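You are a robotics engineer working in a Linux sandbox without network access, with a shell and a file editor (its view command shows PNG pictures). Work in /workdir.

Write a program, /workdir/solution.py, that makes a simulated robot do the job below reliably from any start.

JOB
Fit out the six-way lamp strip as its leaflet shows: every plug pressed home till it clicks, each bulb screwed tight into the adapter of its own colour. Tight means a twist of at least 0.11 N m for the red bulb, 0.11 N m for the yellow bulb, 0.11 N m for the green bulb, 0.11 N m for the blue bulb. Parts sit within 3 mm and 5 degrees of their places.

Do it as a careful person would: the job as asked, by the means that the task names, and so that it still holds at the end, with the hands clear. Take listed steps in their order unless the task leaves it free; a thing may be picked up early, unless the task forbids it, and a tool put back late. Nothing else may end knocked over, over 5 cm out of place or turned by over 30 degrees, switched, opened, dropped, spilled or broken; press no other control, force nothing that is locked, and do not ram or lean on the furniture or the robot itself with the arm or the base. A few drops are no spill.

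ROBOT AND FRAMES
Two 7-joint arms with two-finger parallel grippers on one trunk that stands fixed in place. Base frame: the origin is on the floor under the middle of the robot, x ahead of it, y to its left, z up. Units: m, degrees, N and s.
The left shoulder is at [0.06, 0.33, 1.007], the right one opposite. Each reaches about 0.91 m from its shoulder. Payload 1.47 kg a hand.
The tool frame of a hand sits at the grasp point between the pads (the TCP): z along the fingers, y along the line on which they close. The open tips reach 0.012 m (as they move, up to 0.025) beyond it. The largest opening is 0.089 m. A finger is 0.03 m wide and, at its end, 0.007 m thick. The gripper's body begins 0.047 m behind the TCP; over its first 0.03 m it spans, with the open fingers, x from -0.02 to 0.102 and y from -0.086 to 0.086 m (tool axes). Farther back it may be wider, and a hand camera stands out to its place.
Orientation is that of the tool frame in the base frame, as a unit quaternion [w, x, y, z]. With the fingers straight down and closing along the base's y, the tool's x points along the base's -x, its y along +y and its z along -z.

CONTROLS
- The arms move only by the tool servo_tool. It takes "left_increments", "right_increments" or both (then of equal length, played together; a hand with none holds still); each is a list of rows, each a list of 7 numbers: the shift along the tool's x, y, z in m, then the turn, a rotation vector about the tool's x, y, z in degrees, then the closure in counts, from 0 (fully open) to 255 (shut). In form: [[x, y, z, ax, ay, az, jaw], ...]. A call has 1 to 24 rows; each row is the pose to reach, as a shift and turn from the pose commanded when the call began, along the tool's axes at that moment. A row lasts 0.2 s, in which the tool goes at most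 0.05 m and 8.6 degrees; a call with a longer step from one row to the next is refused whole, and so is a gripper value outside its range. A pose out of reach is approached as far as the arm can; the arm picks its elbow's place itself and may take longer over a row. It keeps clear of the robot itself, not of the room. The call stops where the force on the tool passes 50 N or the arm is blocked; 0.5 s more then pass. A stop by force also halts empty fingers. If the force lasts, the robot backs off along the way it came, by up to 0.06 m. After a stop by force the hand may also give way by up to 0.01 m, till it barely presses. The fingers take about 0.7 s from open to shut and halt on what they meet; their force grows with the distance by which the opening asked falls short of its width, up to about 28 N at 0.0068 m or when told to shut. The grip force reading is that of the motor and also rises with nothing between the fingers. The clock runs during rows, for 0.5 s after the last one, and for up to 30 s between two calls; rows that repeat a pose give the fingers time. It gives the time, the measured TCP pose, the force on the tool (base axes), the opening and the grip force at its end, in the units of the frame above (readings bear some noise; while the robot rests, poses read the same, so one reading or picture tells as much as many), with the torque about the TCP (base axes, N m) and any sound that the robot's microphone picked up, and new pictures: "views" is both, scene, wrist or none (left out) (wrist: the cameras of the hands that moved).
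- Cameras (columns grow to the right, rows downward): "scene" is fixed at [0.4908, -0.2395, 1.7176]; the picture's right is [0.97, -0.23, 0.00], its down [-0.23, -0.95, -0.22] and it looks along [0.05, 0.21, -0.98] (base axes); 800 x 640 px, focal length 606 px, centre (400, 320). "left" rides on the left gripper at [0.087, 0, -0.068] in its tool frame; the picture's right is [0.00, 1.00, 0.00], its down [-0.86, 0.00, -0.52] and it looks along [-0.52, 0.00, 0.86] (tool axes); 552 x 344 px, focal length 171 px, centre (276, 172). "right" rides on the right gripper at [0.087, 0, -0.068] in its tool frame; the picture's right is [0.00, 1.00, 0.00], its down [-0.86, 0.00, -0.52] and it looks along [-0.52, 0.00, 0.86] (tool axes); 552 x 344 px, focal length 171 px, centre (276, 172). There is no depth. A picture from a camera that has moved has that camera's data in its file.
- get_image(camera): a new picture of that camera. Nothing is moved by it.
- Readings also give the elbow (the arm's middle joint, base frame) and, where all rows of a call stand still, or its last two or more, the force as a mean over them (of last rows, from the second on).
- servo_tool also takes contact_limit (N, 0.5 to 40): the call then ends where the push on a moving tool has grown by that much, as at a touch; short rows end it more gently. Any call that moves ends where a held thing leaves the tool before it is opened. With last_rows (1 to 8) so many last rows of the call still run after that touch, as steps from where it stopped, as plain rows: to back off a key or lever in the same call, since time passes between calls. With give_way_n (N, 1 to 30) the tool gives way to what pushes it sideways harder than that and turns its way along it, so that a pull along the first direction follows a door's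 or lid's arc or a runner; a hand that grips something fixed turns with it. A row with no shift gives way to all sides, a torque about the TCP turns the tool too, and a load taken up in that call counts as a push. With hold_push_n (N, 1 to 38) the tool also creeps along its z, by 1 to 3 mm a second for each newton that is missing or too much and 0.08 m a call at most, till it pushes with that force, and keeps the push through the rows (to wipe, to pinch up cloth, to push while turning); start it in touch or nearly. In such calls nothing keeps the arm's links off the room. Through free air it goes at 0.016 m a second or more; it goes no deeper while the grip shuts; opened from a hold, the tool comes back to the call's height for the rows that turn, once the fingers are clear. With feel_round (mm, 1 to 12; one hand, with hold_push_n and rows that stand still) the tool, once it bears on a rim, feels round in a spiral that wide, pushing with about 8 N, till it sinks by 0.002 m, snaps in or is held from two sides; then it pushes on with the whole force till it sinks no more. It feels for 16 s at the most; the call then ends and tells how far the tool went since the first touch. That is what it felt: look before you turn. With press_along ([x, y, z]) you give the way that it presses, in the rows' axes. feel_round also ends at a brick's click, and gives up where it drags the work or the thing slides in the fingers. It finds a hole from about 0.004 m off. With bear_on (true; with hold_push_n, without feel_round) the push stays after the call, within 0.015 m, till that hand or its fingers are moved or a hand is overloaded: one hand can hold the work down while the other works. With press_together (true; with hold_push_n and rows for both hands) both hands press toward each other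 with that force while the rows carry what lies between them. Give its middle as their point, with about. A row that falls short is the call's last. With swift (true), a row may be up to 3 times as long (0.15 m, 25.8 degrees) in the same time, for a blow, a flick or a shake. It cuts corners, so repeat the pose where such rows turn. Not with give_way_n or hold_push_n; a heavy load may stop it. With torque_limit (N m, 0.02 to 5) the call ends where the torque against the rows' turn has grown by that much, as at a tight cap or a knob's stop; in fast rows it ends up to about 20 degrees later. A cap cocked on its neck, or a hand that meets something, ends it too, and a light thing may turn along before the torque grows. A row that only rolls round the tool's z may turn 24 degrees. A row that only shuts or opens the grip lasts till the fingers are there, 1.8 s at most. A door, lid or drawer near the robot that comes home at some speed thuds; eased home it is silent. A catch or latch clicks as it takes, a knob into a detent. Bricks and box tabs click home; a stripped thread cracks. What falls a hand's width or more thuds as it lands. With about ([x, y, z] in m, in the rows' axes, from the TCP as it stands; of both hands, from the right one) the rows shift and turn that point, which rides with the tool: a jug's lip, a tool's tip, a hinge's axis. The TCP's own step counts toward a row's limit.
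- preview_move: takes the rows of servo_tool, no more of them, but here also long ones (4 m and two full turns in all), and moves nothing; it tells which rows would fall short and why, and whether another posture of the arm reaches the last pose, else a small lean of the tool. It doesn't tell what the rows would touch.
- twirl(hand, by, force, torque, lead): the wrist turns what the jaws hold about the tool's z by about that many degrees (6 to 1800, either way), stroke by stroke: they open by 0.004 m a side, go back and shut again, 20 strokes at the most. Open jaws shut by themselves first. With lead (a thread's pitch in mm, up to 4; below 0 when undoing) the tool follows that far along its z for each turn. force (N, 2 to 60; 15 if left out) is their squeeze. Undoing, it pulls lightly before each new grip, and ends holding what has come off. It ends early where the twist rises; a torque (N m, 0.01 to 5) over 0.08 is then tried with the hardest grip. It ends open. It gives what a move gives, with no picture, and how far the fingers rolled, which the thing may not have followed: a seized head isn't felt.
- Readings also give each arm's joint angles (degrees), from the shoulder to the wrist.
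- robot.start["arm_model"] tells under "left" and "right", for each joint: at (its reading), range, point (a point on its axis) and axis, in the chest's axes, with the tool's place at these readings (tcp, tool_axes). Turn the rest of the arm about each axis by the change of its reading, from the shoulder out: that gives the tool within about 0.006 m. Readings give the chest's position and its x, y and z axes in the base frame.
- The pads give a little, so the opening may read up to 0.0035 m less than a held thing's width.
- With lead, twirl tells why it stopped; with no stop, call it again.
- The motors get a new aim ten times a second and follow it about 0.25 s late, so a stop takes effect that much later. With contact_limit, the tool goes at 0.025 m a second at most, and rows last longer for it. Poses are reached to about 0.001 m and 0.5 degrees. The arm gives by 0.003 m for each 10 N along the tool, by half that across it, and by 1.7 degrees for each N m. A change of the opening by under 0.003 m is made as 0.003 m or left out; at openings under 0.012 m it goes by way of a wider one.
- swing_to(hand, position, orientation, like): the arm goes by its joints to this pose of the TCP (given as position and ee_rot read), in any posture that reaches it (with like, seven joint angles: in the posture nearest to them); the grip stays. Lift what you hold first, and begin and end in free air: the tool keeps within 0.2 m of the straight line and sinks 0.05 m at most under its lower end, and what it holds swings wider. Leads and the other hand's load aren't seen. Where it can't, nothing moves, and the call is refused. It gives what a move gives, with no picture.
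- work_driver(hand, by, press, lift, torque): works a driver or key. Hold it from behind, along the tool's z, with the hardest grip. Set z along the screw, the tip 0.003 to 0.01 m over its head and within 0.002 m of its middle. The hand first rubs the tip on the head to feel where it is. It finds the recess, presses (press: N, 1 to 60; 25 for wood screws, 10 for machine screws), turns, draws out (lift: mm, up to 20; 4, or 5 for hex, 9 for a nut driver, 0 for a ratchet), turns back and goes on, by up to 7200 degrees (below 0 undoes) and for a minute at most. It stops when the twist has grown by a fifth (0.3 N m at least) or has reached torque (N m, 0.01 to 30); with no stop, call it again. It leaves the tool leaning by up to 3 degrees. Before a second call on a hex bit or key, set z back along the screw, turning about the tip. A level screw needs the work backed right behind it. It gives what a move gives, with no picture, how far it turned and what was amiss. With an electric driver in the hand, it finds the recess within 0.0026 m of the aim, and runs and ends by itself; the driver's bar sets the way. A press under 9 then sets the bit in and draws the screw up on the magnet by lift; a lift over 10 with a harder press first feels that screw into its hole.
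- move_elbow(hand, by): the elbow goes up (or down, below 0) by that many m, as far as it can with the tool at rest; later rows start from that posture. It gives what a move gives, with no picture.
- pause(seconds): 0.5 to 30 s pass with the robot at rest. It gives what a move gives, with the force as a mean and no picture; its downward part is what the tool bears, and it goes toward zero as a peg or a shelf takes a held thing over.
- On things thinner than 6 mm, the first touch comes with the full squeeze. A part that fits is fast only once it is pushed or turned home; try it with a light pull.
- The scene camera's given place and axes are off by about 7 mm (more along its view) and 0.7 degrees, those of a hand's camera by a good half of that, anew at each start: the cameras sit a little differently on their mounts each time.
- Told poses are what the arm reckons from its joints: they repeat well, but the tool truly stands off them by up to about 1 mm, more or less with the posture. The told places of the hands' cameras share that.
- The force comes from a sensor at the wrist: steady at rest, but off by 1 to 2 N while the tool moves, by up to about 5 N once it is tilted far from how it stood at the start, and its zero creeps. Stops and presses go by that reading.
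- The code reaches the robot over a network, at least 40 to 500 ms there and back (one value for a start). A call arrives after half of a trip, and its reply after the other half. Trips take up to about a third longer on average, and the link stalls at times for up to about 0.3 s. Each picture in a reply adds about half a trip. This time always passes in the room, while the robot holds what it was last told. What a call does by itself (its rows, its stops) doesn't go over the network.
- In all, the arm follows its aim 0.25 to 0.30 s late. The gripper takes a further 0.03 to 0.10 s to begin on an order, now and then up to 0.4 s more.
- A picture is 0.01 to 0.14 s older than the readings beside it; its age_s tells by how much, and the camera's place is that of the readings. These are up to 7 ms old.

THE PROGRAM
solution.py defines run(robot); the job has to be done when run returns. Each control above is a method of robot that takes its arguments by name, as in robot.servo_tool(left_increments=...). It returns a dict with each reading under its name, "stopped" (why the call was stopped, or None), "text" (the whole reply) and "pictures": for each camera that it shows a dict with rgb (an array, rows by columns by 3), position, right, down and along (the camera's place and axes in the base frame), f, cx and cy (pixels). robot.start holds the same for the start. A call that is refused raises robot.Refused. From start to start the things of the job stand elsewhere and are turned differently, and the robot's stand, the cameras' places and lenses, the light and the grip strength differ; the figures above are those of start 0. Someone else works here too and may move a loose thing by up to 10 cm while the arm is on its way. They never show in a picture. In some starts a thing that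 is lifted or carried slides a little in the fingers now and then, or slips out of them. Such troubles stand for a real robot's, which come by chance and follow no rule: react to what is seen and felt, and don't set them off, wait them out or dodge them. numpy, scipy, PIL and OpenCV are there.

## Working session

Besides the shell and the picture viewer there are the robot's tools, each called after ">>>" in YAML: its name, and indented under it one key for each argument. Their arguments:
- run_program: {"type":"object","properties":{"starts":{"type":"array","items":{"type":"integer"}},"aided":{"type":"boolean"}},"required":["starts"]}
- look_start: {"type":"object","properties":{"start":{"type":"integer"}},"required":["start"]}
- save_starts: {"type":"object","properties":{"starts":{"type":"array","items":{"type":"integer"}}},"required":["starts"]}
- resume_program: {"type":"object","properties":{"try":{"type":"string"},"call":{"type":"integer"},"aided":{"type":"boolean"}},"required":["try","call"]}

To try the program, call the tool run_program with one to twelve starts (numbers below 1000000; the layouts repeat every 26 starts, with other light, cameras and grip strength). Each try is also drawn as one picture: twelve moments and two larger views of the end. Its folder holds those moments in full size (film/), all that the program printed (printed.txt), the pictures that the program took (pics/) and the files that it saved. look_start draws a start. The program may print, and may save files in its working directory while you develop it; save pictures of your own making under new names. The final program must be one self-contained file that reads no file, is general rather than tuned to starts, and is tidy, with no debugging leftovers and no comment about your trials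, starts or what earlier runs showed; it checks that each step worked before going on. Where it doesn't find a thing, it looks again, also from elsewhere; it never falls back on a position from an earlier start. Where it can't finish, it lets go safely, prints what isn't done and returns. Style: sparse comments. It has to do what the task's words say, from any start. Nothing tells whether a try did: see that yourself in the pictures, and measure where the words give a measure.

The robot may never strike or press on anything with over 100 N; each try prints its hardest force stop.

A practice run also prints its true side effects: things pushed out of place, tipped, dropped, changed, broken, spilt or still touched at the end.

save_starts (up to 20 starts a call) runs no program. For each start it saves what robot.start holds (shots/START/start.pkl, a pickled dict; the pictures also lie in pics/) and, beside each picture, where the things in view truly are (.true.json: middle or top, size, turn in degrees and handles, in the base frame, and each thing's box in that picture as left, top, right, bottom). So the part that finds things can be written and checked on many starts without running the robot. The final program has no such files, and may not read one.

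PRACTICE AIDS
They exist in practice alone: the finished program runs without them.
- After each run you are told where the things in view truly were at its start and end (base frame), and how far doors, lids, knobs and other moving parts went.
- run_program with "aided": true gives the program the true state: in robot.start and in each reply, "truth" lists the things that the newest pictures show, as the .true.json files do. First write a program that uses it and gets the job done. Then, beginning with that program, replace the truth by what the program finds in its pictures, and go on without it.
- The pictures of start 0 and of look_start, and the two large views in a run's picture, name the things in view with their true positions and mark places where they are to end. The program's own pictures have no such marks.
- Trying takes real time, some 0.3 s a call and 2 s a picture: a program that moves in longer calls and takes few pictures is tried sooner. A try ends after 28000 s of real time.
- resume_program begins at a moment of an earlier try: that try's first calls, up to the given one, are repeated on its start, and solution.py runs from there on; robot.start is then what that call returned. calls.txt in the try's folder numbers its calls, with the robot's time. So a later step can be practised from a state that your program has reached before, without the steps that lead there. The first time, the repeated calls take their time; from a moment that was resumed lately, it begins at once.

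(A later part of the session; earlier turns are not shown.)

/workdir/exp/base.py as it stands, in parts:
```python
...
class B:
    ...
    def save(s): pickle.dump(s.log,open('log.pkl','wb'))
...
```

```bash
cd /workdir && cat src/i_handling.py
```

```text
# ---------------------------------------------------------------- handling

# The twist to aim for and the least to accept; both leave room for the sensor's noise above the 0.11 N m asked.
TIGHT, TIGHT_ENOUGH = 0.15, 0.13


def hole_goal(cell, part):
    sites = [cell.bench.rack @ Pose(p - (0 if part.shape.pins else HOLE_DEPTH) * EZ) for p in HOLES]
    free = [s for s in sites if clearance(s.p + np.outer([0.02, 0.045], EZ), 0.026, cell.others(part), 0.01) > 0
            and not (part.pose and np.linalg.norm(s.p - part.pose.p) < 0.008)]
    return Goal(free, side_holds(part, TOP_SLANTS if part.pose and part.upright else SIDE_SLANTS),
                PIN_LENGTH if part.shape.pins else HOLE_DEPTH)


def mouth_goal(cell, part):
    holds = side_holds(part, TOP_SLANTS if part.upright else STEM_SLANTS)
    return Goal([cell.adapter(part).mouth()], holds, THREAD_DEPTH)


def socket_goal(cell, part):
    homes = [cell.bench.strip @ level(*(SOCKETS[k] - SOCKET_DEPTH * EZ), SOCKET_TURN) for k in part.sockets]
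    free = [h for h in homes if all(np.linalg.norm(h.p - p.pose.p) > 0.025 for p in cell.others(part))]
    return Goal(free, side_holds(part, TOP_SLANTS), PIN_LENGTH + SOCKET_DEPTH - 0.005, keyed=True, sweep=30)


def rest_goal(cell, part, others=None):
    """The roomiest places to lay a part down on the rack, away from its holes."""
    shape, rack = part.shape, cell.bench.rack
    others = cell.others(part) if others is None else others
    sites = [laid(part, rack.at([x + way * (shape.grip - (shape.top + shape.foot) / 2), y, shape.radius]),
                  bearing(way * rack.R[:, 0])).pose
             for x, y, way in product((-0.156, 0, 0.156), (-0.03 if shape.pins else -0.012, 0.03), (1, -1))]
    axis = np.outer(np.linspace(shape.foot + 0.01, shape.top - 0.01, 4), EZ)
    room = clearance(np.array([site.at(axis) for site in sites]), shape.radius, others, 0.03)
    return Goal([site for site, r in zip(sites, room) if r > max(0.008, room.max() - 0.006)],
                [*side_holds(part, ANY_SLANTS, ANY_DEPTHS), *end_holds(part)], 0.014)


def freeing_goal(cell, part):
    """As rest_goal, held squarely and near the foot, so that the plug comes up level even if its pins drag."""
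    return Goal(rest_goal(cell, part).sites, side_holds(part, (90, -90), heights=[0.028]), 0.014)


def holding(hand):
    return -0.006 < hand.gap - hand.load.width < 0.003


def centred(load):
    """The load once the jaws have drawn it to their middle."""
    shape, pose = load.shape, load.pose
    if load.endwise:
        return load.moved(pose.shifted(-load.span.mean() * EY))
    centre = load.centre * [1, 0, 1]
    axis = unit(centre - pose.p if load.kind == "bulb" else pose.z * [1, 0, 1])
    return load.moved(along(centre - shape.grip * axis, axis, pose.R[:, 0]))


def secure(hand):
    """Whether the pads still bear on the load's full width."""
    x, _, z = hand.load.pose.at(np.outer(np.linspace(*hand.load.shape.waist, 20), EZ)).T
    return ((np.abs(x) < 0.013) & (z < tip_reach(hand.gap) + 0.001)).mean() > 0.12


def grasp(cell, plan):
    """Shut the fingers on the part where it is. Gives the arm's drift there."""
    hand, part = plan.hand, plan.part
    planned = part.moved(part.pose)
    cell.take_turn(hand)
    hand.set_gap(plan.opening)
    cell.go(hand, plan.posture)
    view = cell.look(hand)
    cell.review(part)
    swivel = Rotation.align_vectors([part.pose.z], [planned.pose.z])[0].as_matrix()
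    tool = Pose(part.centre + swivel @ (plan.tool.p - planned.centre), swivel @ plan.tool.R)
    if np.linalg.norm(tool.p - plan.tool.p) > 0.012:
        raise Setback(f"the {part.name} has moved")
    aim = view.drift.inverse() @ tool
    hand.move(aim @ Pose(-APPROACH * EZ))
    hand.follow([aim @ Pose(-back * EZ) for back in np.linspace(APPROACH - 0.004, 0, 11)] + [aim], contact_limit=6)
    if np.linalg.norm(hand.pose.p - aim.p) < 0.004:
        hand.set_gap(0)
    hand.load = centred(part.moved((view.drift @ hand.pose).inverse() @ part.pose))
    if hand.jaw < 255 or not holding(hand):
        hand.load = None
        hand.set_gap(plan.opening)
        hand.move(hand.aim @ Pose(-APPROACH * EZ), 0.01)
        raise Setback(f"the fingers did not get hold of the {part.name}")
    hand.part, part.pose, cell.views = part, None, []
    return view.drift


def pick(cell, plan):
    hand, name = plan.hand, plan.part.name
    # A standing part may be caught in a thread or a socket, and must then not be pulled at.
    care = {"contact_limit": 7} if plan.part.upright else {}
    grasp(cell, plan)
    lifted = hand.aim.shifted(LIFT * EZ)
    if not any(hand.move(lifted, 0.002, **care) for _ in range(4)):
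        put_down_here(cell, hand)
        raise Setback(f"something holds the {name} down")
    plan.part.turned, plan.part.stuck = 0.0, False
    check_load(cell, hand)
    if not (plan.goal.lying or secure(hand)):
        put_down_here(cell, hand)
        raise Setback(f"the {name} was sliding out of the fingers")


def check_load(cell, hand):
    """Measure how the part sits in the hand. Gives the arm's drift."""
    if not holding(hand):
        raise Setback(f"the {hand.load.name} slipped from the fingers")
    view = cell.look(hand)
    if hand.load.endwise:
        return view.drift
    seen = fit_load(view, hand.load)
    # Seen from its top, a plug's depth and lean show less exactly than they are known from the grasp.
    slack = 0.004 if seen.shape.pins and hand.load.pose.z[2] < -0.75 else 0
    if seen.score > 0.35 and np.linalg.norm(seen.tip - hand.load.tip) > slack:
        hand.load.pose = seen.pose
    return view.drift


def bring(cell, hand, goal):
    """Bring the load above one of the goal's sites. Gives the pose it is to have there."""
    solids = cell.obstacles()
    seats = [s for s in goal.seats(hand.load, solids) if not goal.keyed or s.roll % 180 == 0]
    seats = within_reach(hand, seats, 30)
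    if seats:
        q, cost = hand.chain.postures([goal.station(s) for s in seats], hand.q, solids)
        cost += effort(hand.q, q) + np.array([[s.cost + np.linalg.norm(s.tool.p - hand.pose.p)] for s in seats])
        for i, k in zip(*np.unravel_index(np.argsort(cost, axis=None)[:5], cost.shape)):
            if np.isfinite(cost[i, k]):
                with suppress(NoWay):
                    cell.go(hand, q[i, k])
                    return seats[i].pose
    raise NoWay(f"no way to bring the {hand.load.name} to its place")


def carry(cell, hand, goal):
    """As bring, but again if the load shifts on the way. Also gives the arm's drift at the site."""
    for _ in range(3):
        before = hand.load.moved(hand.load.pose)
        pose, drift = bring(cell, hand, goal), check_load(cell, hand)
        slide = np.linalg.norm(before.centre - hand.load.centre)
        if angle_between(before.pose.z, hand.load.pose.z) < 8 and slide < 0.007:
            return pose, drift
    raise Setback(f"the {hand.load.name} keeps sliding in the fingers")


def lower(hand, seat, gently_at, last=-0.004):
    """Go down to the seat until something is felt, slowly near the given heights. Gives the height left."""
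    hand.ease()
    height, poses = (hand.aim.p - seat.p)[2], []
    while not poses or height > last and len(poses) < 24:
        above = min([height - h - 0.0035 for h in gently_at if h - 0.004 < height] + [1])
        height -= np.clip(above, 0.0012, 0.005)
        poses.append(seat.shifted(height * EZ))
    hand.follow(poses, contact_limit=3)
    return (hand.pose.p - seat.p)[2]


def let_go(cell, hand, pose):
    shape = hand.load.shape
    hand.set_gap(loose_gap(hand.load))
    hand.part.pose, hand.part, hand.load, cell.views = pose, None, None, []
    hand.rise(shape.top - shape.grip + 0.028)


def put_down_here(cell, hand):
    hand.part.inspected = False
    low = hand.aim.shifted((cell.bench.table + hand.load.shape.radius - hand.aim.at(hand.load.centre)[2]) * EZ)
    for _ in range(3):
        if lower(hand, low, []) < 0 or hand.readings["stopped"]:
            break
    let_go(cell, hand, hand.pose @ hand.load.pose)


def lay_down(cell, hand, goal):
    pose, drift = carry(cell, hand, goal)
    hand.part.rests, hand.part.inspected = hand.part.rests + 1, False
    lower(hand, drift.inverse() @ pose @ hand.load.pose.inverse(), [0], -0.006)
    let_go(cell, hand, pose)


def probes(load, pose, seat, heights):
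    """Shifts at which to try a hole, in mm. heights: how high the tries so far have stopped."""
    side = seat.R[:, 1]
    outward = unit(np.cross(side, EZ))
    if load.shape.pins:
        yield from [k * 2.4 * pose.R[:, 0] for k in (0, 1, -1, 2, -2)] + [k * outward for k in (4, -4, 7, -7)]
        return
    yield from (0 * side, 4 * outward, -4 * outward, 3 * side, -3 * side)
    # A bulb's tapered foot sinks the deeper the nearer it is to the hole's middle.
    yield 0.65 * ((heights[2] - heights[1]) * outward + (heights[4] - heights[3]) * side) / MM
    yield from (9 * outward, -9 * outward)


def set_in(cell, hand, goal):
    """Stand the load in a hole, trying beside it where its foot catches on the rim. Gives its pose there."""
    pose, drift = carry(cell, hand, goal)
    seat, heights = drift.inverse() @ pose @ hand.load.pose.inverse(), []
    for shift in probes(hand.load, pose, seat, heights):
        heights.append(lower(hand, seat.shifted(shift * MM), [goal.depth, 0]))
        felt = hand.readings["stopped"] or hand.load.shape.pins
        if felt and heights[-1] < 0.45 * goal.depth:
            return pose
        hand.rise(max(0.004, seat.p[2] + goal.depth + 0.003 - hand.pose.p[2]))
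        if not felt:
            break
    hand.rise(0.01)
    raise Setback(f"the {hand.load.name} does not go in")


def stand_up(cell, hand, goal):
    let_go(cell, hand, set_in(cell, hand, goal))


def find_holes(hand, home):
    """Twist the plug on the socket's floor, at one spot after another, until its pins drop in."""
    def height():
        return (hand.pose @ hand.load.pose).p[2] - home.p[2]

    for x, y in ((0, 0), (0, -3), (0, 3), (3, 0), (-3, 0)):
        seat = home @ level(x * MM, y * MM, 0, 20) @ hand.load.pose.inverse()
        hand.move(seat.shifted((PIN_LENGTH + 0.005) * EZ))
        floor = lower(hand, seat, [PIN_LENGTH, PIN_LENGTH - 0.004], PIN_LENGTH - 0.008)
        for limit in (0.06, 0.08, 0.1):
            angles = np.arange(0, max(41 - clockwise(seat, hand.pose), 3), 2)[:24]
            free = hand.press(5, angles, torque_limit=limit, give_way_n=2)
            if not free or height() < floor - 0.0025:
                hand.press(9, [-2, -4, -6, -6, -6, -6], torque_limit=0.1, give_way_n=2)
                if height() < floor - 0.0035 or height() < PIN_LENGTH - 0.0045:
                    return True
            if free:
                break
        hand.rise(PIN_LENGTH + 0.005 - height())
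    return False


def plug_in(cell, hand, goal):
    part, (pose, drift) = hand.part, carry(cell, hand, goal)
    if not find_holes(hand, drift.inverse() @ pose):
        part.pins_known = False
        raise Setback(f"the pins of the {part.name} do not find their holes")
    for force in (26, 32, 38):
        hand.press(force, np.clip(-15 * hand.twist(), -5, 5) * np.minimum(np.arange(1, 9) / 2, 1), give_way_n=3)
        if hand.heard("snap"):
            let_go(cell, hand, pose)
            return cell.fitted.append(part)
    hand.rise(goal.depth + HOVER)
    raise Setback(f"the {part.name} did not click")


class Turner:
    """Turns a standing bulb stroke by stroke. What the wrist reads at no twist changes as the hand
    goes round, so that reading is noted whenever the jaws are open."""

    def __init__(self, hand, sweep):
        self.hand, self.sweep, self.middle = hand, sweep, hand.pose
        self.centre = self.middle.at(hand.load.centre)
        self.idle = [(0.0, hand.twist())]

    @property
    def angle(self):
        return clockwise(self.middle, self.hand.pose)

    def zero(self, angles):
        noted, twists = np.transpose(self.idle)
        known = heading(noted) + EZ
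        return (heading(angles) + EZ) @ np.linalg.solve(known.T @ known + 0.003 * np.eye(3), known.T @ twists)

    def twist(self):
        return self.hand.twist() - self.zero(self.angle)

    def release(self):
        """Open the jaws. Gives the twist that they bore."""
        held = self.hand.twist()
        self.hand.set_gap(loose_gap(self.hand.load))
        self.idle.append((self.angle, self.hand.twist()))
        return held - (self.hand.twist() + self.zero(self.angle)) / 2

    def go_round(self, angle, sunk):
        self.hand.move((about(self.centre, EZ, -angle) @ self.middle).shifted(-sunk * EZ))
        self.idle.append((self.angle, self.hand.twist()))

    def run_down(self, push):
        """Turn to the end of the stroke. False if the bulb resists before."""
        for _ in range(6):
            left = self.sweep - self.angle
            if left < 3:
                break
            angles = np.linspace(0, left, 1 + int(np.ceil(left / 6.5)))[1:]
            wander = self.zero(self.angle + angles) - self.zero(self.angle)
            count = max(2, np.cumprod(np.abs(wander) < 0.04).sum())
            limit = 0.06 + max(wander[:count].max(), 0)
            if not self.hand.press(push, angles[:count], torque_limit=limit, give_way_n=2) or self.twist() > 0.06:
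                return False
        return True

    def tighten(self):
        """Turn on in small steps until the twist is there. False if the bulb still runs freely."""
        step = 2
        while self.angle < self.sweep and self.twist() < TIGHT:
            poses = [about(self.centre, EZ, -step * t) @ self.hand.aim for t in (0.5, 1, 1, 1)]
            if not self.hand.follow(poses) or self.angle > 36 - self.sweep and self.twist() < 0.04:
                break
            step = np.clip(80 * (TIGHT - self.twist()) + 0.8, 1, 6)
        return self.twist() > 0.04


def screw_in(cell, plan):
    hand, part, sweep = plan.hand, plan.part, plan.goal.sweep
    drift = grasp(cell, plan)
    stand = along(hand.pose.at(hand.load.centre) - part.shape.grip * EZ, EZ)
    hand.load.pose = hand.pose.inverse() @ stand
    turner, at_first, resists, twist = Turner(hand, sweep), part.turned, False, 0

    def sunk():
        return THREAD_LEAD * max(min(part.turned, THREAD_TURN) - at_first, 0) / 360

    try:
        turner.release()
        turner.go_round(sweep, 0)
        for _ in range(8 + int(0.6 * THREAD_TURN / sweep)):
            turner.go_round(-sweep, sunk())
            hand.set_gap(0)
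            if not holding(hand):
                break
            resists = turner.tighten() if resists else not turner.run_down(3 + 3 * min(part.tries, 2))
            part.turned += turner.angle + sweep
            twist = turner.release()
            if twist > TIGHT_ENOUGH or part.turned > 1.5 * THREAD_TURN:
                break
    finally:
        let_go(cell, hand, drift @ stand.shifted(-sunk() * EZ))
    if twist <= TIGHT_ENOUGH:
        raise Setback(f"the {part.name} does not get tight")
    if part.turned < 0.8 * THREAD_TURN and not part.stuck:
        part.stuck = True
        raise Setback(f"the {part.name} got stiff too early")
    cell.fitted.append(part)


def unload(cell, hand):
    """Put down what the hand still holds: in a hole, on the rack, or else where it is."""
    for goal, action in ((hole_goal, stand_up), (rest_goal, lay_down)):
        if hand.load and holding(hand):
            with suppress(Setback):
                action(cell, hand, goal(cell, hand.part))
    if hand.load and hand.gap > 0.003:
        put_down_here(cell, hand)
    elif hand.load:
        hand.rise(0.04)
    hand.part = hand.load = None
```

```bash
cd /workdir && cat src/j_job.py src/h_cell.py
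```

```text
# ---------------------------------------------------------------- the job

# The leaflet's steps: kind, colour and the sockets (from the left) that the part may go in.
LEAFLET = [[("night light", "lilac", (1, 4))] * 2,
           [("adapter", "red", (0,)), ("adapter", "yellow", (2,)),
            ("adapter", "green", (3,)), ("adapter", "blue", (5,))],
           [("bulb", "red", (0,))], [("bulb", "yellow", (2,))], [("bulb", "green", (3,))], [("bulb", "blue", (5,))]]
MOST_SETBACKS, MOST_MOVES = 7, 14


def in_mouth(cell, part):
    """Whether this is a bulb that stands in its adapter and has not yet proved to spin without catching."""
    return (part.kind == "bulb" and part.upright and cell.adapter(part) in cell.fitted
            and part.turned < 1.5 * THREAD_TURN
            and np.linalg.norm(part.pose.p - cell.adapter(part).mouth(THREAD_TURN / 2).p) < 0.011)


def snagged(cell):
    """The lying plugs whose pins reach into the rack or the strip."""
    return [p for p in cell.others() if p.shape.pins and not p.upright
            and min(box.distance(p.tip) for box in cell.bench.fixtures()) < -0.004]


def moves(cell, part, aside=False):
    """What can be done with a part: (cost, plan, action). aside: it only has to get out of the way."""
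    solids = cell.obstacles(part)

    def luck():
        return cell.random.uniform(0, part.tries)

    if in_mouth(cell, part):
        plan = plan_turning(part, cell.hands, solids, luck)
        return [(plan.cost, plan, None)] if plan else []
    hole, rest = (hole_goal, stand_up), (rest_goal, lay_down)
    ways = [(6 if part.upright else 2, *hole)]
    if part.rests < 2 + part.tries:
        ways.append(((7 if part.upright else 4.5) + 2 * part.rests, *rest))
    if part in snagged(cell):
        ways.append((-4, freeing_goal, lay_down))
    if part.kind == "bulb" and not aside:
        ways.append((0, mouth_goal, stand_up))
    elif part.upright and not aside:
        ways += [(0, socket_goal, plug_in)] if part.pins_known else [(1, *rest), (5, socket_goal, plug_in)]
    found = []
    for detour, goal, action in sorted(ways, key=lambda way: way[0]):
        if all(detour + 0.8 < move[0] for move in found):
            if plan := plan_move(part, goal(cell, part), cell.hands, solids, luck):
                found.append((plan.cost + detour, plan, action))
    return found


def is_in_the_way(cell, other, part, aside):
    if np.linalg.norm(other.centre - part.centre) < 0.1:
        return True
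    pose, other.pose = other.pose, None
    helps = moves(cell, part, aside)
    other.pose = pose
    return bool(helps)


def next_move(cell, parts, aside):
    """The best move for one of the parts or, if they are hemmed in, for a loose neighbour."""
    found = []
    for part in sorted(parts, key=lambda p: not p.upright):
        if all(move[0] > 2.8 for move in found):
            found += [(cost + part.tries, *move) for cost, *move in moves(cell, part, aside)]
    loose = [p for p in cell.others() if p not in cell.fitted + parts]
    for other in sorted(loose, key=lambda p: min(np.linalg.norm(p.centre - q.centre) for q in parts)):
        if not found and any(is_in_the_way(cell, other, part, aside) for part in parts):
            found = moves(cell, other, aside=True)
    if not found:
        raise Setback("no way to take the " + " or the ".join(p.name for p in parts))
    return min(found, key=lambda move: move[0])[1:]


def advance(cell, parts, aside):
    plan, action = next_move(cell, parts, aside)
    part = plan.part
    try:
        cell.gauge(plan.hand)
        if not part.inspected:
            cell.inspect(plan.hand, part, plan.posture)
            found = part.inspected and moves(cell, part, aside or part not in parts)
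            if not found:
                return
            plan, action = min(found, key=lambda move: move[0])[1:]
            cell.gauge(plan.hand)
        if action:
            pick(cell, plan)
            action(cell, plan.hand, plan.goal)
        else:
            screw_in(cell, plan)
    except Setback:
        part.tries += 1
        raise


def at_the_brink(cell):
    """The lying bulbs that a short roll would take off the table."""
    def margin(bulb):
        roll = np.outer([-1, 1], unit(np.cross(EZ, bulb.pose.z)))
        bearings = np.vstack([bulb.centre + 0.03 * roll, bulb.pose.at(0.005 * EZ) + 0.018 * roll])
        return (cell.bench.rack.local(bearings)[:, :2] - TABLE_CORNER).min()

    bulbs = [p for p in cell.others() if p.kind == "bulb" and not p.upright and margin(p) < 0.005]
    return sorted(bulbs, key=margin)[:1]


def boxed_in(cell):
    """The parts lying before the strip that will be hard to take once it is full."""
    plugs = [Part("adapter", "", cell.bench.strip @ Pose(p - SOCKET_DEPTH * EZ)) for p in SOCKETS]
    full = plugs + [Part("bulb", "", plugs[p.sockets[0]].mouth()) for p in cell.parts if p.kind == "bulb"]
    stuck = [p for p in cell.others() if not p.upright and cell.bench.rack.local(p.centre)[1] > RACK_HALF[1]]

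    def comes_free(part):
        solids = cell.bench.fixtures() + cell.bench.surroundings() + full + [p for p in stuck if p is not part]
        plan = plan_move(part, rest_goal(cell, part, []), cell.hands, solids, lambda: 0)
        return plan and plan.cost < 4.5

    while free := next(filter(comes_free, stuck), None):
        stuck.remove(free)
    return stuck


def recover(cell):
    for hand in cell.hands:
        unload(cell, hand)
    cell.survey()
    cell.unsure = False


def kit():
    return [[Part(kind, colour, sockets=sockets) for kind, colour, sockets in step] for step in LEAFLET]


def complete(cell, to_do, size, aside=False):
    """Work on the parts that to_do gives until there are none or it has gone wrong too often."""
    setbacks = 0
    for _ in range(MOST_MOVES * size):
        try:
            if cell.unsure:
                recover(cell)
            pending = to_do()
            if not pending:
                return True
            if not any(p.pose for p in pending):
                raise Setback("not found: " + ", ".join(p.name for p in pending))
            advance(cell, [p for p in pending if p.pose], aside)
        except Setback as setback:
            print(setback)
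            setbacks, cell.unsure = setbacks + 1, True
            if setbacks > (2 if aside else MOST_SETBACKS + size):
                break
    return False


def work(cell, steps):
    for ill_placed in (at_the_brink, snagged, boxed_in):
        complete(cell, lambda: ill_placed(cell), 1, aside=True)
    return all(complete(cell, lambda: [p for p in step if p not in cell.fitted], len(step)) for step in steps)


def run(robot):
    steps = kit()
    cell = Cell(robot, sum(steps, []))
    try:
        cell.set_up()
        work(cell, steps)
    except Setback as setback:
        print(setback)
    for hand in cell.hands:
        with suppress(Setback):
            unload(cell, hand)
            cell.park(hand)
    left = [p.name for p in cell.loose()]
    print("Not done: " + ", ".join(left) if left else "The lamp strip is fitted out.")
# ---------------------------------------------------------------- looking and moving about

DOWN = np.diag([-1.0, 1, -1])


class Cell:
    """The robot, and what it knows of the bench and the parts."""

    def __init__(self, robot, parts):
        self.robot, self.parts = robot, parts
        self.readings = dict(robot.start)
        self.hands = [Hand(robot, name, self.readings) for name in ("left", "right")]
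        self.mounts = {camera: np.zeros(6) for camera in ("left", "right", "scene")}
        self.bench, self.fitted, self.scene_is_clear, self.unsure = None, [], True, False
        self.views, self.gauge_views = [], []
        self.random = np.random.default_rng(0)

    def others(self, part=None):
        return [p for p in self.parts if p.pose and p is not part]

    def loose(self):
        return [p for p in self.parts if p not in self.fitted]

    def adapter(self, bulb):
        return next(p for p in self.parts if p.kind == "adapter" and p.colour == bulb.colour)

    def scenery(self, part=None):
        return self.bench.fixtures() + self.others(part)

    def obstacles(self, part=None):
        columns = [Box(Pose(hand.chain.shoulder), np.array([-0.07, -0.07, -0.27]), np.array([0.07, 0.07, -0.08]))
                   for hand in self.hands]
        if not self.bench:
            return columns
        pins = [box for p in self.others(part) if not p.upright for box in p.pin_boxes()]
        return self.scenery(part) + pins + self.bench.surroundings() + columns

    def nearest_hand(self, spot):
        return min(self.hands, key=lambda hand: np.linalg.norm(hand.chain.shoulder - spot))

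    def take_turn(self, hand):
        """Only one arm is over the bench at a time."""
        for other in self.hands:
            if other is not hand:
                self.park(other)

    def get_clear(self, hand, body):
        """Rise straight up from between things, so that the arm may swing."""
        rises = np.arange(0, 0.121, 0.01)
        room = body.room(hand.pose.p + np.outer(rises, EZ), [hand.pose.R] * len(rises), self.obstacles(), 0.02)
        if rise := rises[np.argmax(room > 0.006)]:
            hand.rise(rise)

    def go(self, hand, posture):
        body = Body(hand.gap, hand.load)
        self.get_clear(hand, body)
        for stride, rise in ((np.inf, 0), (1.0, 0), (0.7, 0.08)):
            route = hand.chain.route(hand.q, posture, body, self.obstacles(), bool(hand.load), stride, rise)
            if route is None:
                break
            with suppress(NoWay):
                for hop in route:
                    hand.swing(hop)
                return
        raise NoWay("no clear way for the arm")

    def go_to_any(self, hand, poses, costs=0.0, then=None):
        poses = list(poses)
        q, cost = hand.chain.postures([(pose, pose) for pose in poses], hand.q, self.obstacles())
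        cost += effort(hand.q, q) + np.reshape(costs, (-1, 1)) + (0 if then is None else effort(q, then))
        for k in np.argsort(cost, axis=None)[:5]:
            if np.isfinite(cost.flat[k]):
                with suppress(NoWay):
                    return self.go(hand, q.reshape(-1, 7)[k])
        raise NoWay("out of the arm's reach")

    def park(self, hand):
        side = 88 * np.sign(hand.chain.shoulder[1])
        spot = hand.chain.shoulder + 0.33 * heading(side) + 0.09 * EZ
        if not hand.parked:
            try:
                self.go_to_any(hand, [Pose(spot, turn(EZ, side + by) @ DOWN) for by in range(-120, 121, 60)])
            except NoWay:
                # The next attempt then starts from another posture.
                hand.rise(0.05)
                raise
            hand.parked = True

    def aim_camera(self, hand, target, spots, then=None):
        """Bring the hand's camera to one of the spots, with the target in view above the fingers."""
        sight = hand.lens.R @ unit([0, -0.25, 1])
        held = along(hand.lens.p, sight).inverse()
        poses = [along(spot, target - spot) @ level(0, 0, 0, roll) @ held
                 for spot in spots for roll in range(0, 360, 30)]
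        room = Body(hand.gap).room([p.p for p in poses], [p.R for p in poses], self.obstacles(), 0.02)
        clear = np.flatnonzero(room > 0.012)
        if not len(clear):
            raise NoWay("no room for the camera")
        self.take_turn(hand)
        self.go_to_any(hand, [poses[k] for k in clear], 0.25 * (clear // 12), then)

    def look_down(self, hand, target):
        inward = unit((hand.chain.shoulder - target) * [1, 1, 0])
        self.aim_camera(hand, target, [target + 0.24 * EZ + back * inward for back in (0.02, 0.08, 0.14)])

    def look(self, hand):
        view = hand.look(self.mounts[hand.name])
        held = [hand.load.moved(view.tool @ hand.load.pose)] if hand.load else []
        fit_bench([view], self.bench, self.mounts, self.others() + held, reaches=(4, 3, 2, 1.5, 1.5), free="arm")
        if view.matches < 15:
            view.place(self.mounts[hand.name])
        self.views = self.views[-3:] + [view]
        return view

    def overview(self):
        for hand in self.hands:
            self.park(hand)
        return View(self.robot.get_image(camera="scene")["pictures"]["scene"], "scene", self.mounts["scene"])

    def sightings(self):
        """Pictures to seek the bench in: the scene camera's, then those of each hand held high."""
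        for _ in range(2):
            yield self.overview()
        for ahead, hand in product((0.1, 0.25), self.hands):
            spot = hand.chain.shoulder * [1, 0.4, 1] + [0.33, 0, 0.2]
            with suppress(NoWay):
                self.aim_camera(hand, spot + [ahead, 0, -0.45], [spot])
                yield hand.look(self.mounts[hand.name])

    def set_up(self):
        for hand in self.hands:
            hand.jaw = 0.0
            hand.rise(max(hand.chain.shoulder[2] + 0.08 - hand.pose.p[2], 0))
        for view in self.sightings():
            if view.camera == "scene":
                self.gauge_views = [view]
            self.bench = find_bench(view)
            if self.bench:
                with suppress(Setback):
                    self.gauge(self.nearest_hand(self.bench.rack.p))
                    break
        else:
            raise Setback("the rack and the strip are not in sight")
        scene = self.gauge_views[0]
        self.scene_is_clear = scene.matches > 150 and scene.pose.local(self.bench.rack.p)[2] / scene.f < 2.3 * MM
        self.recognise(self.gauge_views, self.parts)
        self.search()

    def gauge(self, hand):
        """Fit the bench and the cameras' mounts to pictures of the bench between the wide open fingers."""
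        if any(view.camera == hand.name for view in self.gauge_views):
            return
        hand.set_gap(FULL_GAP)
        first, views = len(self.gauge_views) == 1, []
        ends = sorted((-0.1, 0.1), key=lambda x: np.linalg.norm(self.bench.rack.at([x, 0, 0]) - hand.pose.p))
        for x, y in ((ends[0], 0.07), (ends[1], 0.07), (0, 0.14), (ends[0], 0.14), (0, 0.02)):
            with suppress(NoWay):
                self.look_down(hand, self.bench.rack.at([x, y, 0]))
                views.append(hand.look(self.mounts[hand.name]))
            if len(views) > 1:
                mounts = {**self.mounts, hand.name: seek_fingers(views)}
                bench = shift_bench(views, self.bench) if first else self.bench
                bench, mounts = fit_bench(views, bench, mounts, self.others(), reaches=(9, 7, 5, 3, 2, 1.5))
                if sum(v.matches for v in views) > 100 and np.max([v.finger_matches for v in views], 0).min() > 0.6:
                    break
        else:
            raise Setback("the hand's camera does not make out the bench and the fingers")
        if first:
            told, shown = self.gauge_views[0].told, shift_bench(self.gauge_views, bench)
            mounts["scene"] = (told.inverse() @ bench.strip @ shown.strip.inverse() @ told).as_nudge()
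        self.gauge_views += views
        self.bench, self.mounts = fit_bench(self.gauge_views, bench, mounts, self.others(), (6, 4, 3, 2, 1.5, 1.5))
        self.views = views

    def keyed_sites(self):
        """Places where a plug's pins can only stand one way."""
        sockets = [level(*(p - depth * EZ), SOCKET_TURN) for p in SOCKETS for depth in (0.004, SOCKET_DEPTH)]
        return [self.bench.rack @ Pose(p) for p in SLOTS] + [self.bench.strip @ socket for socket in sockets]

    def sites(self, part):
        """Places made for a part to stand in."""
        if part.shape.pins:
            return self.keyed_sites() + [self.bench.rack @ Pose(p) for p in HOLES]
        return ([self.bench.rack @ Pose(p - HOLE_DEPTH * EZ) for p in HOLES]
                + [p.mouth(turned) for p in self.fitted if p.kind == "adapter" for turned in (0, 360, THREAD_TURN)])

    def recognise(self, views, wanted, near=None):
        """Place the wanted parts by these pictures, the surest first, no two in one spot."""
        settled = [p for p in self.others() if p not in wanted]
        solids, options = self.bench.fixtures() + settled, {}
        for part in wanted:
            if part.name not in options:
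                options[part.name] = [c for v in views
                                      for c in candidates(v, part, self.bench, settled, self.sites(part), near)]
            options[part.name] += [part] * bool(part.pose)
        found = [refine(views, c, self.bench, solids) for guesses in options.values() for c in distinct(guesses, 9)]
        before = {part: part.pose for part in wanted}
        for part in wanted:
            part.pose = None

        def merit(c):
            """A picture may leave the depth open; then a part is likelier where it was, or in a place made for it."""
            stays = any(p.name == c.name and pose and same_place(pose, c.pose) for p, pose in before.items())
            housed = c.upright and any(np.linalg.norm(site.p - c.pose.p) < 0.012 for site in self.sites(c))
            return c.score + 0.03 * stays + 0.05 * housed

        for best in sorted(found, key=merit, reverse=True):
            free = [p for p in wanted if p.name == best.name and not p.pose]
            if free and best.score > 0.45 and not any(clash(best, p) for p in self.others()):
                part = min(free, key=lambda p: np.linalg.norm(before[p].p - best.pose.p) if before[p] else 1)
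                self.settle(part, best.pose, before[part])

    def settle(self, part, pose, before):
        """Take a new pose for the part, keeping what is still known of its pins."""
        keyed = [site for site in self.keyed_sites() if same_place(site, pose)]
        if not (before and same_place(before, pose)):
            part.inspected = part.pins_known = False
        if keyed or part.pins_known:
            pose, part.pins_known = along(pose.p, pose.z, (keyed[0] if keyed else before).R[:, 0]), True
        part.pose = pose

    def survey(self):
        """Find all loose parts anew."""
        self.views = []
        if self.scene_is_clear:
            self.recognise([self.overview()], self.loose())
        self.search()

    def tour(self):
        """Pictures of the bench's four quarters from the hands' cameras."""
        for x, y in ((-0.2, -0.05), (-0.17, 0.15), (0.2, -0.05), (0.17, 0.15)):
            target = self.bench.rack.at([x, y, 0])
            hand = self.nearest_hand(target)
            self.gauge(hand)
            with suppress(NoWay):
                self.look_down(hand, target)
                yield self.look(hand)

    def search(self):
        """Look with the hands' cameras for what the scene camera does not show well."""
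        if not self.scene_is_clear:
            self.recognise(list(self.tour()), self.loose())
        views = self.tour()
        while (missing := [p for p in self.parts if not p.pose]) and (view := next(views, None)):
            self.recognise([view], missing)

    def review(self, part):
        """Refit the part and its neighbours to the latest pictures; raise if one of them has gone."""
        for p in self.others():
            if p in self.fitted or np.linalg.norm(p.centre - part.centre) > 0.15:
                continue
            solids = self.scenery(p)
            if in_sight(self.views[-1], p, solids) > (0.4 if p is part else 0.8):
                found = refine(self.views, p, self.bench, solids)
                if not is_there(self.views[-1], found, solids):
                    self.recognise(self.views, [p], p.centre)
                    raise Setback(f"the {p.name} is not where it was")
                p.pose = found.pose

    def inspect(self, hand, part, then):
        """Look closely at a part from two sides, which for a lying plug also shows how its pins are turned."""
        target = part.pose.at((0.015 if part.shape.pins else 0.04) * EZ)
        inward = unit((hand.chain.shoulder - target) * [1, 1, 0])
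        footward = inward if part.upright else -unit(part.pose.z * [1, 1, 0])
        side = np.cross(EZ, footward)
        self.views = []
        for sign in sorted((-1, 1), key=lambda s: -s * side @ (hand.pose.p - target)):
            ways = [EZ + 0.35 * (sign * side + part.shape.pins * footward) + lean * inward for lean in (0, 0.3, 0.6)]
            spots = [target + (far + 0.03 * part.upright) * unit(way) for way in ways for far in (0.14, 0.18)]
            with suppress(NoWay):
                self.aim_camera(hand, target, sorted(spots, key=lambda s: self.hidden(s, part)), then)
                self.look(hand)
        if not self.views:
            raise NoWay(f"no way to look at the {part.name}")
        expected = part.pose
        self.recognise(self.views, [part], part.centre)
        if not part.pose:
            raise Setback(f"the {part.name} is not where it was")
        self.review(part)
        part.inspected = np.linalg.norm(part.pose.p - expected.p) < 0.025
        if part.shape.pins and not part.upright:
            part.pose, part.pins_known = pin_turn(self.views, part, self.scenery(part))[0], True

    def hidden(self, eye, part):
        line = np.linspace(part.pose.at(part.shape.foot / 2 * EZ), eye, 20)
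        return clearance(line, 0, self.scenery(part), 0.005) < 0.002
```

```bash
cd /workdir && cat runs/050_start230/printed.txt; ls runs/050_start230/pics | grep png | awk -F_ '$1>=425 && $1<=500' | tr '\n' ' '; cat runs/050_start230/pics/478_left.json | head -40
```

```text
the blue adapter is not where it was
the blue bulb is not where it was
the pins of the green adapter do not find their holes
the green adapter slipped from the fingers
not found: green adapter
not found: green adapter
not found: green adapter
not found: green adapter
not found: green adapter
not found: green adapter
not found: green adapter
not found: green adapter
Not done: green adapter, red bulb, yellow bulb, green bulb, blue bulb
444_right.png 451_scene.png 455_left.png 460_left.png 466_left.png 472_left.png 474_left.png 478_left.png 487_scene.png 490_left.png 492_left.png 497_right.png 499_right.png {"position": [0.5596, 0.3283, 0.8587], "right": [1.0, 0.0056, 0.003], "down": [0.0008, -0.5784, 0.8158], "along": [0.0062, -0.8158, -0.5783], "f": 170.6, "cx": 276.0, "cy": 172.0, "age_s": 0.03}
```

```bash
cd /workdir && python3 - <<'E'
from PIL import Image
ims=[Image.open(f'runs/050_start230/pics/{n}_left.png') for n in (455,460,466,472,474,478)]
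W,H=ims[0].size
o=Image.new('RGB',(W*3,H*2))
for i,im in enumerate(ims): o.paste(im,((i%3)*W,(i//3)*H))
o.save('tmp/a.png')
E
ls runs/050_start230 runs/050_start230/film
```

```text
runs/050_start230:
calls.txt
film
film.png
pics
printed.txt
solution.py

runs/050_start230/film:
00_0s.png
01_63s.png
02_119s.png
03_190s.png
04_270s.png
05_409s.png
06_568s.png
07_798s.png
08_937s.png
09_1048s.png
10_1132s.png
11_1241s.png
```

View /workdir/tmp/a.png

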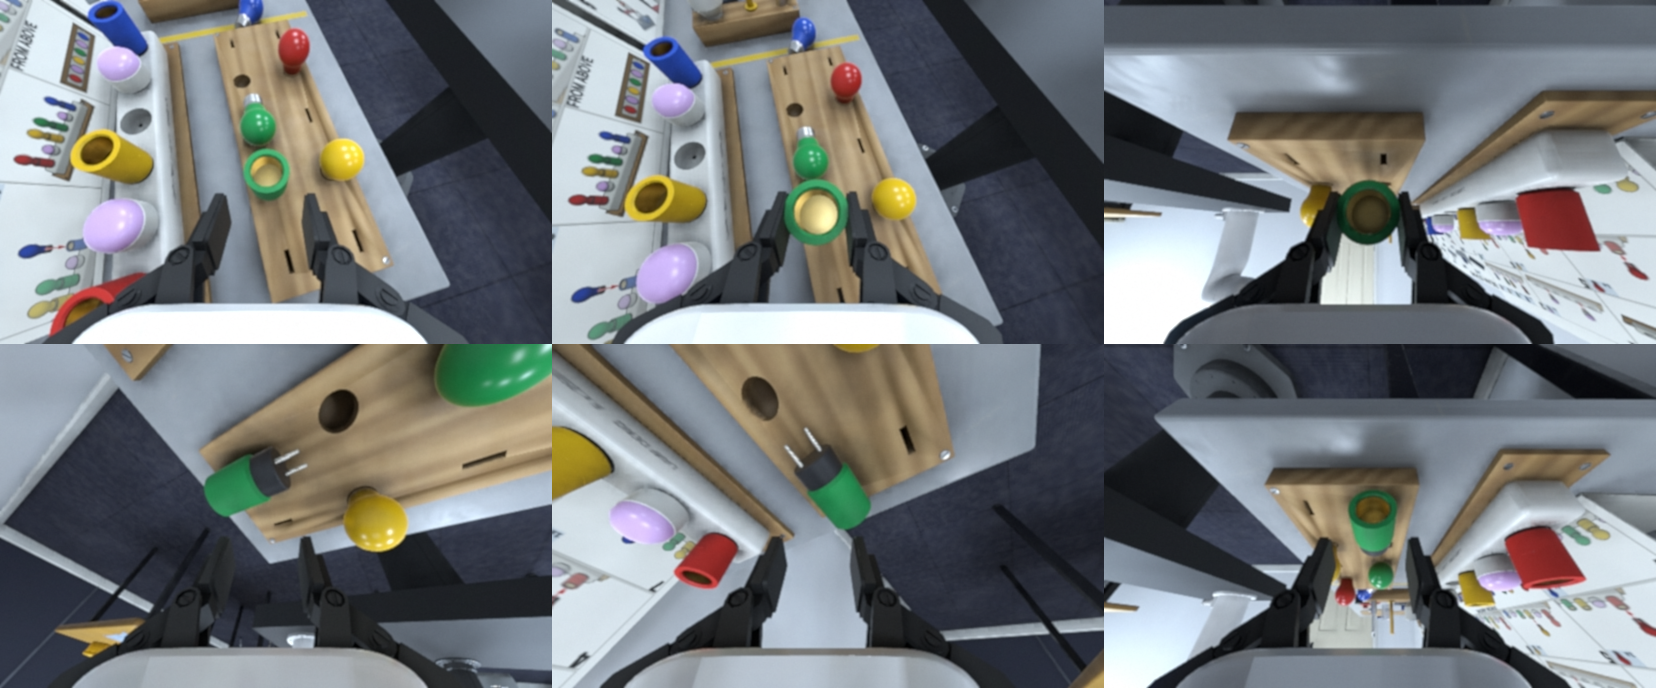

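```bash
cd /workdir && cat > solution.py <<'E'
from PIL import Image
def run(robot):
    s = robot.start
    print({k: v for k, v in s.items() if k.startswith('left') or k in ('t', 'stopped', 'text')})
    for c in ('left', 'scene'):
        Image.fromarray(robot.get_image(camera=c)['pictures'][c]['rgb']).save(f'dbg_{c}.png')
    r = robot.pause(seconds=2)
    print(r['text'])
    for c in ('left', 'scene'):
        Image.fromarray(robot.get_image(camera=c)['pictures'][c]['rgb']).save(f'dbg2_{c}.png')
E
cat src/f_hand.py; grep -n "^LIFT\|^APPROACH\|LIFT\b" src/*.py | head
```

```text
class Setback(Exception):
    """A step did not work; the job looks again and goes on."""


class NoWay(Setback):
    """The arm cannot get there."""


class Hand:
    """One arm's controls. part: what it holds; load: that part posed in the tool frame."""

    def __init__(self, robot, name, readings):
        self.robot, self.name, self.readings = robot, name, readings
        self.chain = Chain(robot.start, name)
        self.aim, self.jaw = self.pose, self.counts(self.gap)
        self.lens = self.pose.inverse() @ View(robot.start["pictures"][name], name).told
        self.part = self.load = None
        self.parked = self.pressing = False

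    def read(self, what):
        return np.array(self.readings[f"{self.name}_{what}"])

    @property
    def pose(self):
        return Pose(self.read("position"), Rotation.from_quat(np.roll(self.read("ee_rot"), -1)).as_matrix())

    @property
    def q(self):
        return np.radians(self.read("joint angles"))

    @property
    def gap(self):
        return float(self.read("finger_gap"))

    @staticmethod
    def counts(gap):
        return float(np.clip(255 * (1 - gap / FULL_GAP), 0, 255))

    def call(self, control, goal=None, **arguments):
        """Run a control. True if it ran to its end and, given a goal, came there."""
        try:
            reply = getattr(self.robot, control)(**arguments)
        except self.robot.Refused as refusal:
            raise NoWay(f"a move was refused: {refusal}") from None
        self.readings.update(reply)
        arrived = not reply["stopped"] and (goal is None or np.linalg.norm(self.pose.p - goal.p) < 0.005)
        self.aim = goal if arrived and goal else self.pose
        return arrived

    def follow(self, poses, **options):
        self.ease()
        steps = [self.aim.inverse() @ pose for pose in poses]
        rows = [[*s.p, *Rotation.from_matrix(s.R).as_rotvec(degrees=True), self.jaw] for s in steps]
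        return self.call("servo_tool", poses[-1], views="none",
                         **{f"{self.name}_increments": np.array(rows).tolist()}, **options)

    def move(self, goal, step=0.03, **options):
        self.ease()
        shift, twist = goal.p - self.aim.p, Rotation.from_matrix(goal.R @ self.aim.R.T).as_rotvec()
        count = int(min(24, 1 + max(np.linalg.norm(shift) / step, np.linalg.norm(twist) / 0.13)))
        return self.follow([Pose(self.aim.p + t * shift, spin(t * twist) @ self.aim.R)
                            for t in np.arange(1, count + 1) / count], **options)

    def press(self, force, angles, **options):
        """Push along the load's axis while turning it clockwise about that axis."""
        down = -self.load.pose.z
        rows = [[0, 0, 0, *(down * a), self.jaw] for a in angles]
        self.pressing = self.call("servo_tool", views="none", about=self.load.centre.tolist(), hold_push_n=force,
                                  press_along=down.tolist(), **{f"{self.name}_increments": np.array(rows).tolist()},
                                  **options)
        return self.pressing

    def ease(self):
        """Take back a push, which else lingers in the commanded pose."""
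        if self.pressing:
            self.press(1, [0] * (4 + int(np.linalg.norm(self.read("force")) / 4)), give_way_n=1)
            self.pressing = False

    def twist(self):
        """The torque with which the load resists a clockwise turn about its axis."""
        axis, lever = self.pose.R @ self.load.pose.z, self.pose.R @ self.load.centre
        return axis @ (self.read("wrist_torque") - np.cross(lever, self.read("force")))

    def heard(self, sound):
        return any(line.startswith("heard") and sound in line for line in self.readings["text"].splitlines())

    def rise(self, by):
        self.ease()
        return self.move(self.aim.shifted(by * EZ), 0.02)

    def set_gap(self, gap):
        self.ease()
        if abs(self.counts(gap) - self.jaw) > 1:
            self.jaw = self.counts(gap)
            self.follow([self.aim])

    def swing(self, q):
        p, R, _ = self.chain.tool(q[None])
        self.ease()
        self.parked = False
        if not self.call("swing_to", Pose(p[0], R[0]), hand=self.name, position=p[0].tolist(),
                         orientation=np.roll(Rotation.from_matrix(R[0]).as_quat(), 1).tolist(),
                         like=np.degrees(q).tolist()):
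            raise Setback(f"the arm was held up: {self.readings['stopped']}")

    def look(self, mount):
        picture = self.robot.get_image(camera=self.name)["pictures"][self.name]
        return View(picture, self.name, mount, self.lens.inverse(), self.gap)
src/g_plan.py:11:APPROACH, LIFT, HOVER, ENOUGH_ROOM = 0.05, 0.046, 0.011, 0.006
src/i_handling.py:97:    lifted = hand.aim.shifted(LIFT * EZ)
```

>>> resume_program:
  try: "050_start230"
  call: 431

```text
start 230: the program ran to its end; ended at 1017 s after 5 calls; force stops 0; side effects: none; picture: runs/051_start230/film.png
truly, at the start (base frame, m): dome night light middle [0.495, 0.02, 0.773], turned -90.0 degrees; dome night light middle [0.41, 0.18, 0.754], turned 160.0 degrees; red bulb adapter middle [0.644, 0.029, 0.75], turned -140.0 degrees; yellow bulb adapter middle [0.632, -0.18, 0.75], turned 143.0 degrees; green bulb adapter middle [0.628, -0.105, 0.75], turned 173.0 degrees; blue bulb adapter middle [0.456, -0.277, 0.75], turned -63.0 degrees; red bulb middle [0.495, -0.066, 0.772], turned -90.0 degrees; yellow bulb middle [0.52, 0.251, 0.749], turned 22.0 degrees; green bulb middle [0.631, -0.029, 0.749], turned -160.0 degrees; blue bulb middle [0.55, -0.234, 0.749], turned 64.0 degrees; stand post middle [0.55, -0.31, 0.8], turned -90.0 degrees; stopper rod middle [0.608, -0.31, 0.806], turned -90.0 degrees; spacer sleeve middle [0.485, -0.395, 0.745], turned -90.0 degrees; bean hopper middle [0.68, -0.31, 0.778], turned -90.0 degrees; clamp knob middle [0.48, -0.485, 0.741], turned -90.0 degrees; swing arm middle [0.56, -0.487, 0.741], turned -96.0 degrees
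truly, at the end (base frame, m): dome night light middle [0.715, 0.116, 0.781], turned -45.0 degrees; dome night light middle [0.715, -0.076, 0.781], turned -45.0 degrees; red bulb adapter middle [0.715, 0.18, 0.785], turned -45.0 degrees; yellow bulb adapter middle [0.715, 0.052, 0.785], turned -45.0 degrees; green bulb adapter middle [0.565, 0.204, 0.775], turned -5.0 degrees; blue bulb adapter middle [0.715, -0.14, 0.785], turned -45.0 degrees; red bulb middle [0.495, -0.066, 0.772], turned -90.0 degrees; yellow bulb middle [0.494, 0.106, 0.772], turned 69.0 degrees; green bulb middle [0.57, 0.02, 0.773], turned -175.0 degrees; blue bulb middle [0.532, -0.223, 0.749], turned 135.0 degrees; lamp strip leaflet middle [0.878, -0.022, 0.863], turned -92.0 degrees
{'stopped': 'stopped in row 24 (left hand): the held thing left the tool; the commanded pose is now the measured one', 'text': "t: 1011.2\nleft_position: [0.5615, 0.202, 0.832]\nleft_ee_rot: [0.144, 0.694, 0.691, -0.143]\nleft_force: [0.3, -0.2, 1.3]\nleft_wrist_torque: [0.13, 0.05, -0.03]\nleft_finger_gap: 0.014\nleft_finger_force: 3.2\nleft_joint angles: [9.4, 18.7, -2.8, 118.6, 35.1, 45.4, 71.0]\nleft_elbow: [0.2022, 0.309, 1.268]\nright_position: [0.0725, -0.66, 1.0969]\nright_ee_rot: [-0.001, 0.971, -0.241, -0.001]\nright_force: [-0.1, -0.2, 0.5]\nright_wrist_torque: [0.04, 0.02, 0.03]\nright_finger_gap: 0.0484\nright_finger_force: 0.0\nright_joint angles: [-70.6, -29.1, -12.6, 122.1, -6.1, 86.6, -53.3]\nright_elbow: [0.017, -0.242, 1.288]\nleft joints allow a turn about the tool's z of: [310.0, -110.0]\nchest position: [0.0001, -0.0, 1.0071]\nchest axes: [[1.0, 0.0, 0.0], [0.0, 1.0, 0.0], [0.0, 0.0, 1.0]]\nstopped in row 24 (left hand): the held thing left the tool; the commanded pose is now the measured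 one", 't': 1011.2, 'left_position': [0.5615, 0.202, 0.832], 'left_ee_rot': [0.144, 0.694, 0.691, -0.143], 'left_force': [0.3, -0.2, 1.3], 'left_wrist_torque': [0.13, 0.05, -0.03], 'left_finger_gap': 0.014, 'left_finger_force': 3.2, 'left_joint angles': [9.4, 18.7, -2.8, 118.6, 35.1, 45.4, 71.0], 'left_elbow': [0.2022, 0.309, 1.268], "left joints allow a turn about the tool's z of": [310.0, -110.0]}
t: 1015.6
left_position: [0.5615, 0.2019, 0.8319]
left_ee_rot: [0.144, 0.693, 0.691, -0.143]
left_force: [0.5, -0.2, 1.4]
left_mean force: [0.39, -0.2, 1.24]
left_wrist_torque: [0.14, 0.07, -0.04]
left_finger_gap: 0.0
left_finger_force: 22.8
left_joint angles: [9.4, 18.8, -2.8, 118.6, 35.1, 45.4, 71.0]
left_elbow: [0.2022, 0.309, 1.268]
right_position: [0.0725, -0.66, 1.0969]
right_ee_rot: [-0.001, 0.971, -0.241, -0.001]
right_force: [0.1, -0.1, 0.5]
right_mean force: [0.06, -0.29, 0.52]
right_wrist_torque: [0.02, 0.04, 0.03]
right_finger_gap: 0.0484
right_finger_force: 0.0
right_joint angles: [-70.6, -29.1, -12.6, 122.1, -6.1, 86.6, -53.3]
right_elbow: [0.017, -0.242, 1.288]
chest position: [0.0001, -0.0, 1.0071]
chest axes: [[1.0, 0.0, 0.0], [0.0, 1.0, 0.0], [0.0, 0.0, 1.0]]
```

```bash
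cd /workdir && ls runs/051_start230 && python3 - <<'E'
from PIL import Image
d='runs/051_start230/'
a=Image.open(d+'dbg_left.png');b=Image.open(d+'dbg2_left.png');c=Image.open(d+'dbg_scene.png')
e=Image.open('runs/050_start230/pics/487_scene.png')
o=Image.new('RGB',(1600,344+640))
o.paste(a,(0,0));o.paste(b,(560,0));o.paste(c,(0,344));o.paste(e,(800,344))
o.save('tmp/a.png')
E
tail -8 runs/051_start230/calls.txt
```

```text
calls.txt
dbg2_left.png
dbg2_scene.png
dbg_left.png
dbg_scene.png
film
film.png
pics
printed.txt
solution.py
429 1003.2 s servo_tool
430 1005.3 s servo_tool
431 1011.2 s servo_tool
432 1011.6 s get_image
433 1012.3 s get_image
434 1015.6 s pause
435 1016.0 s get_image
436 1016.7 s get_image
```

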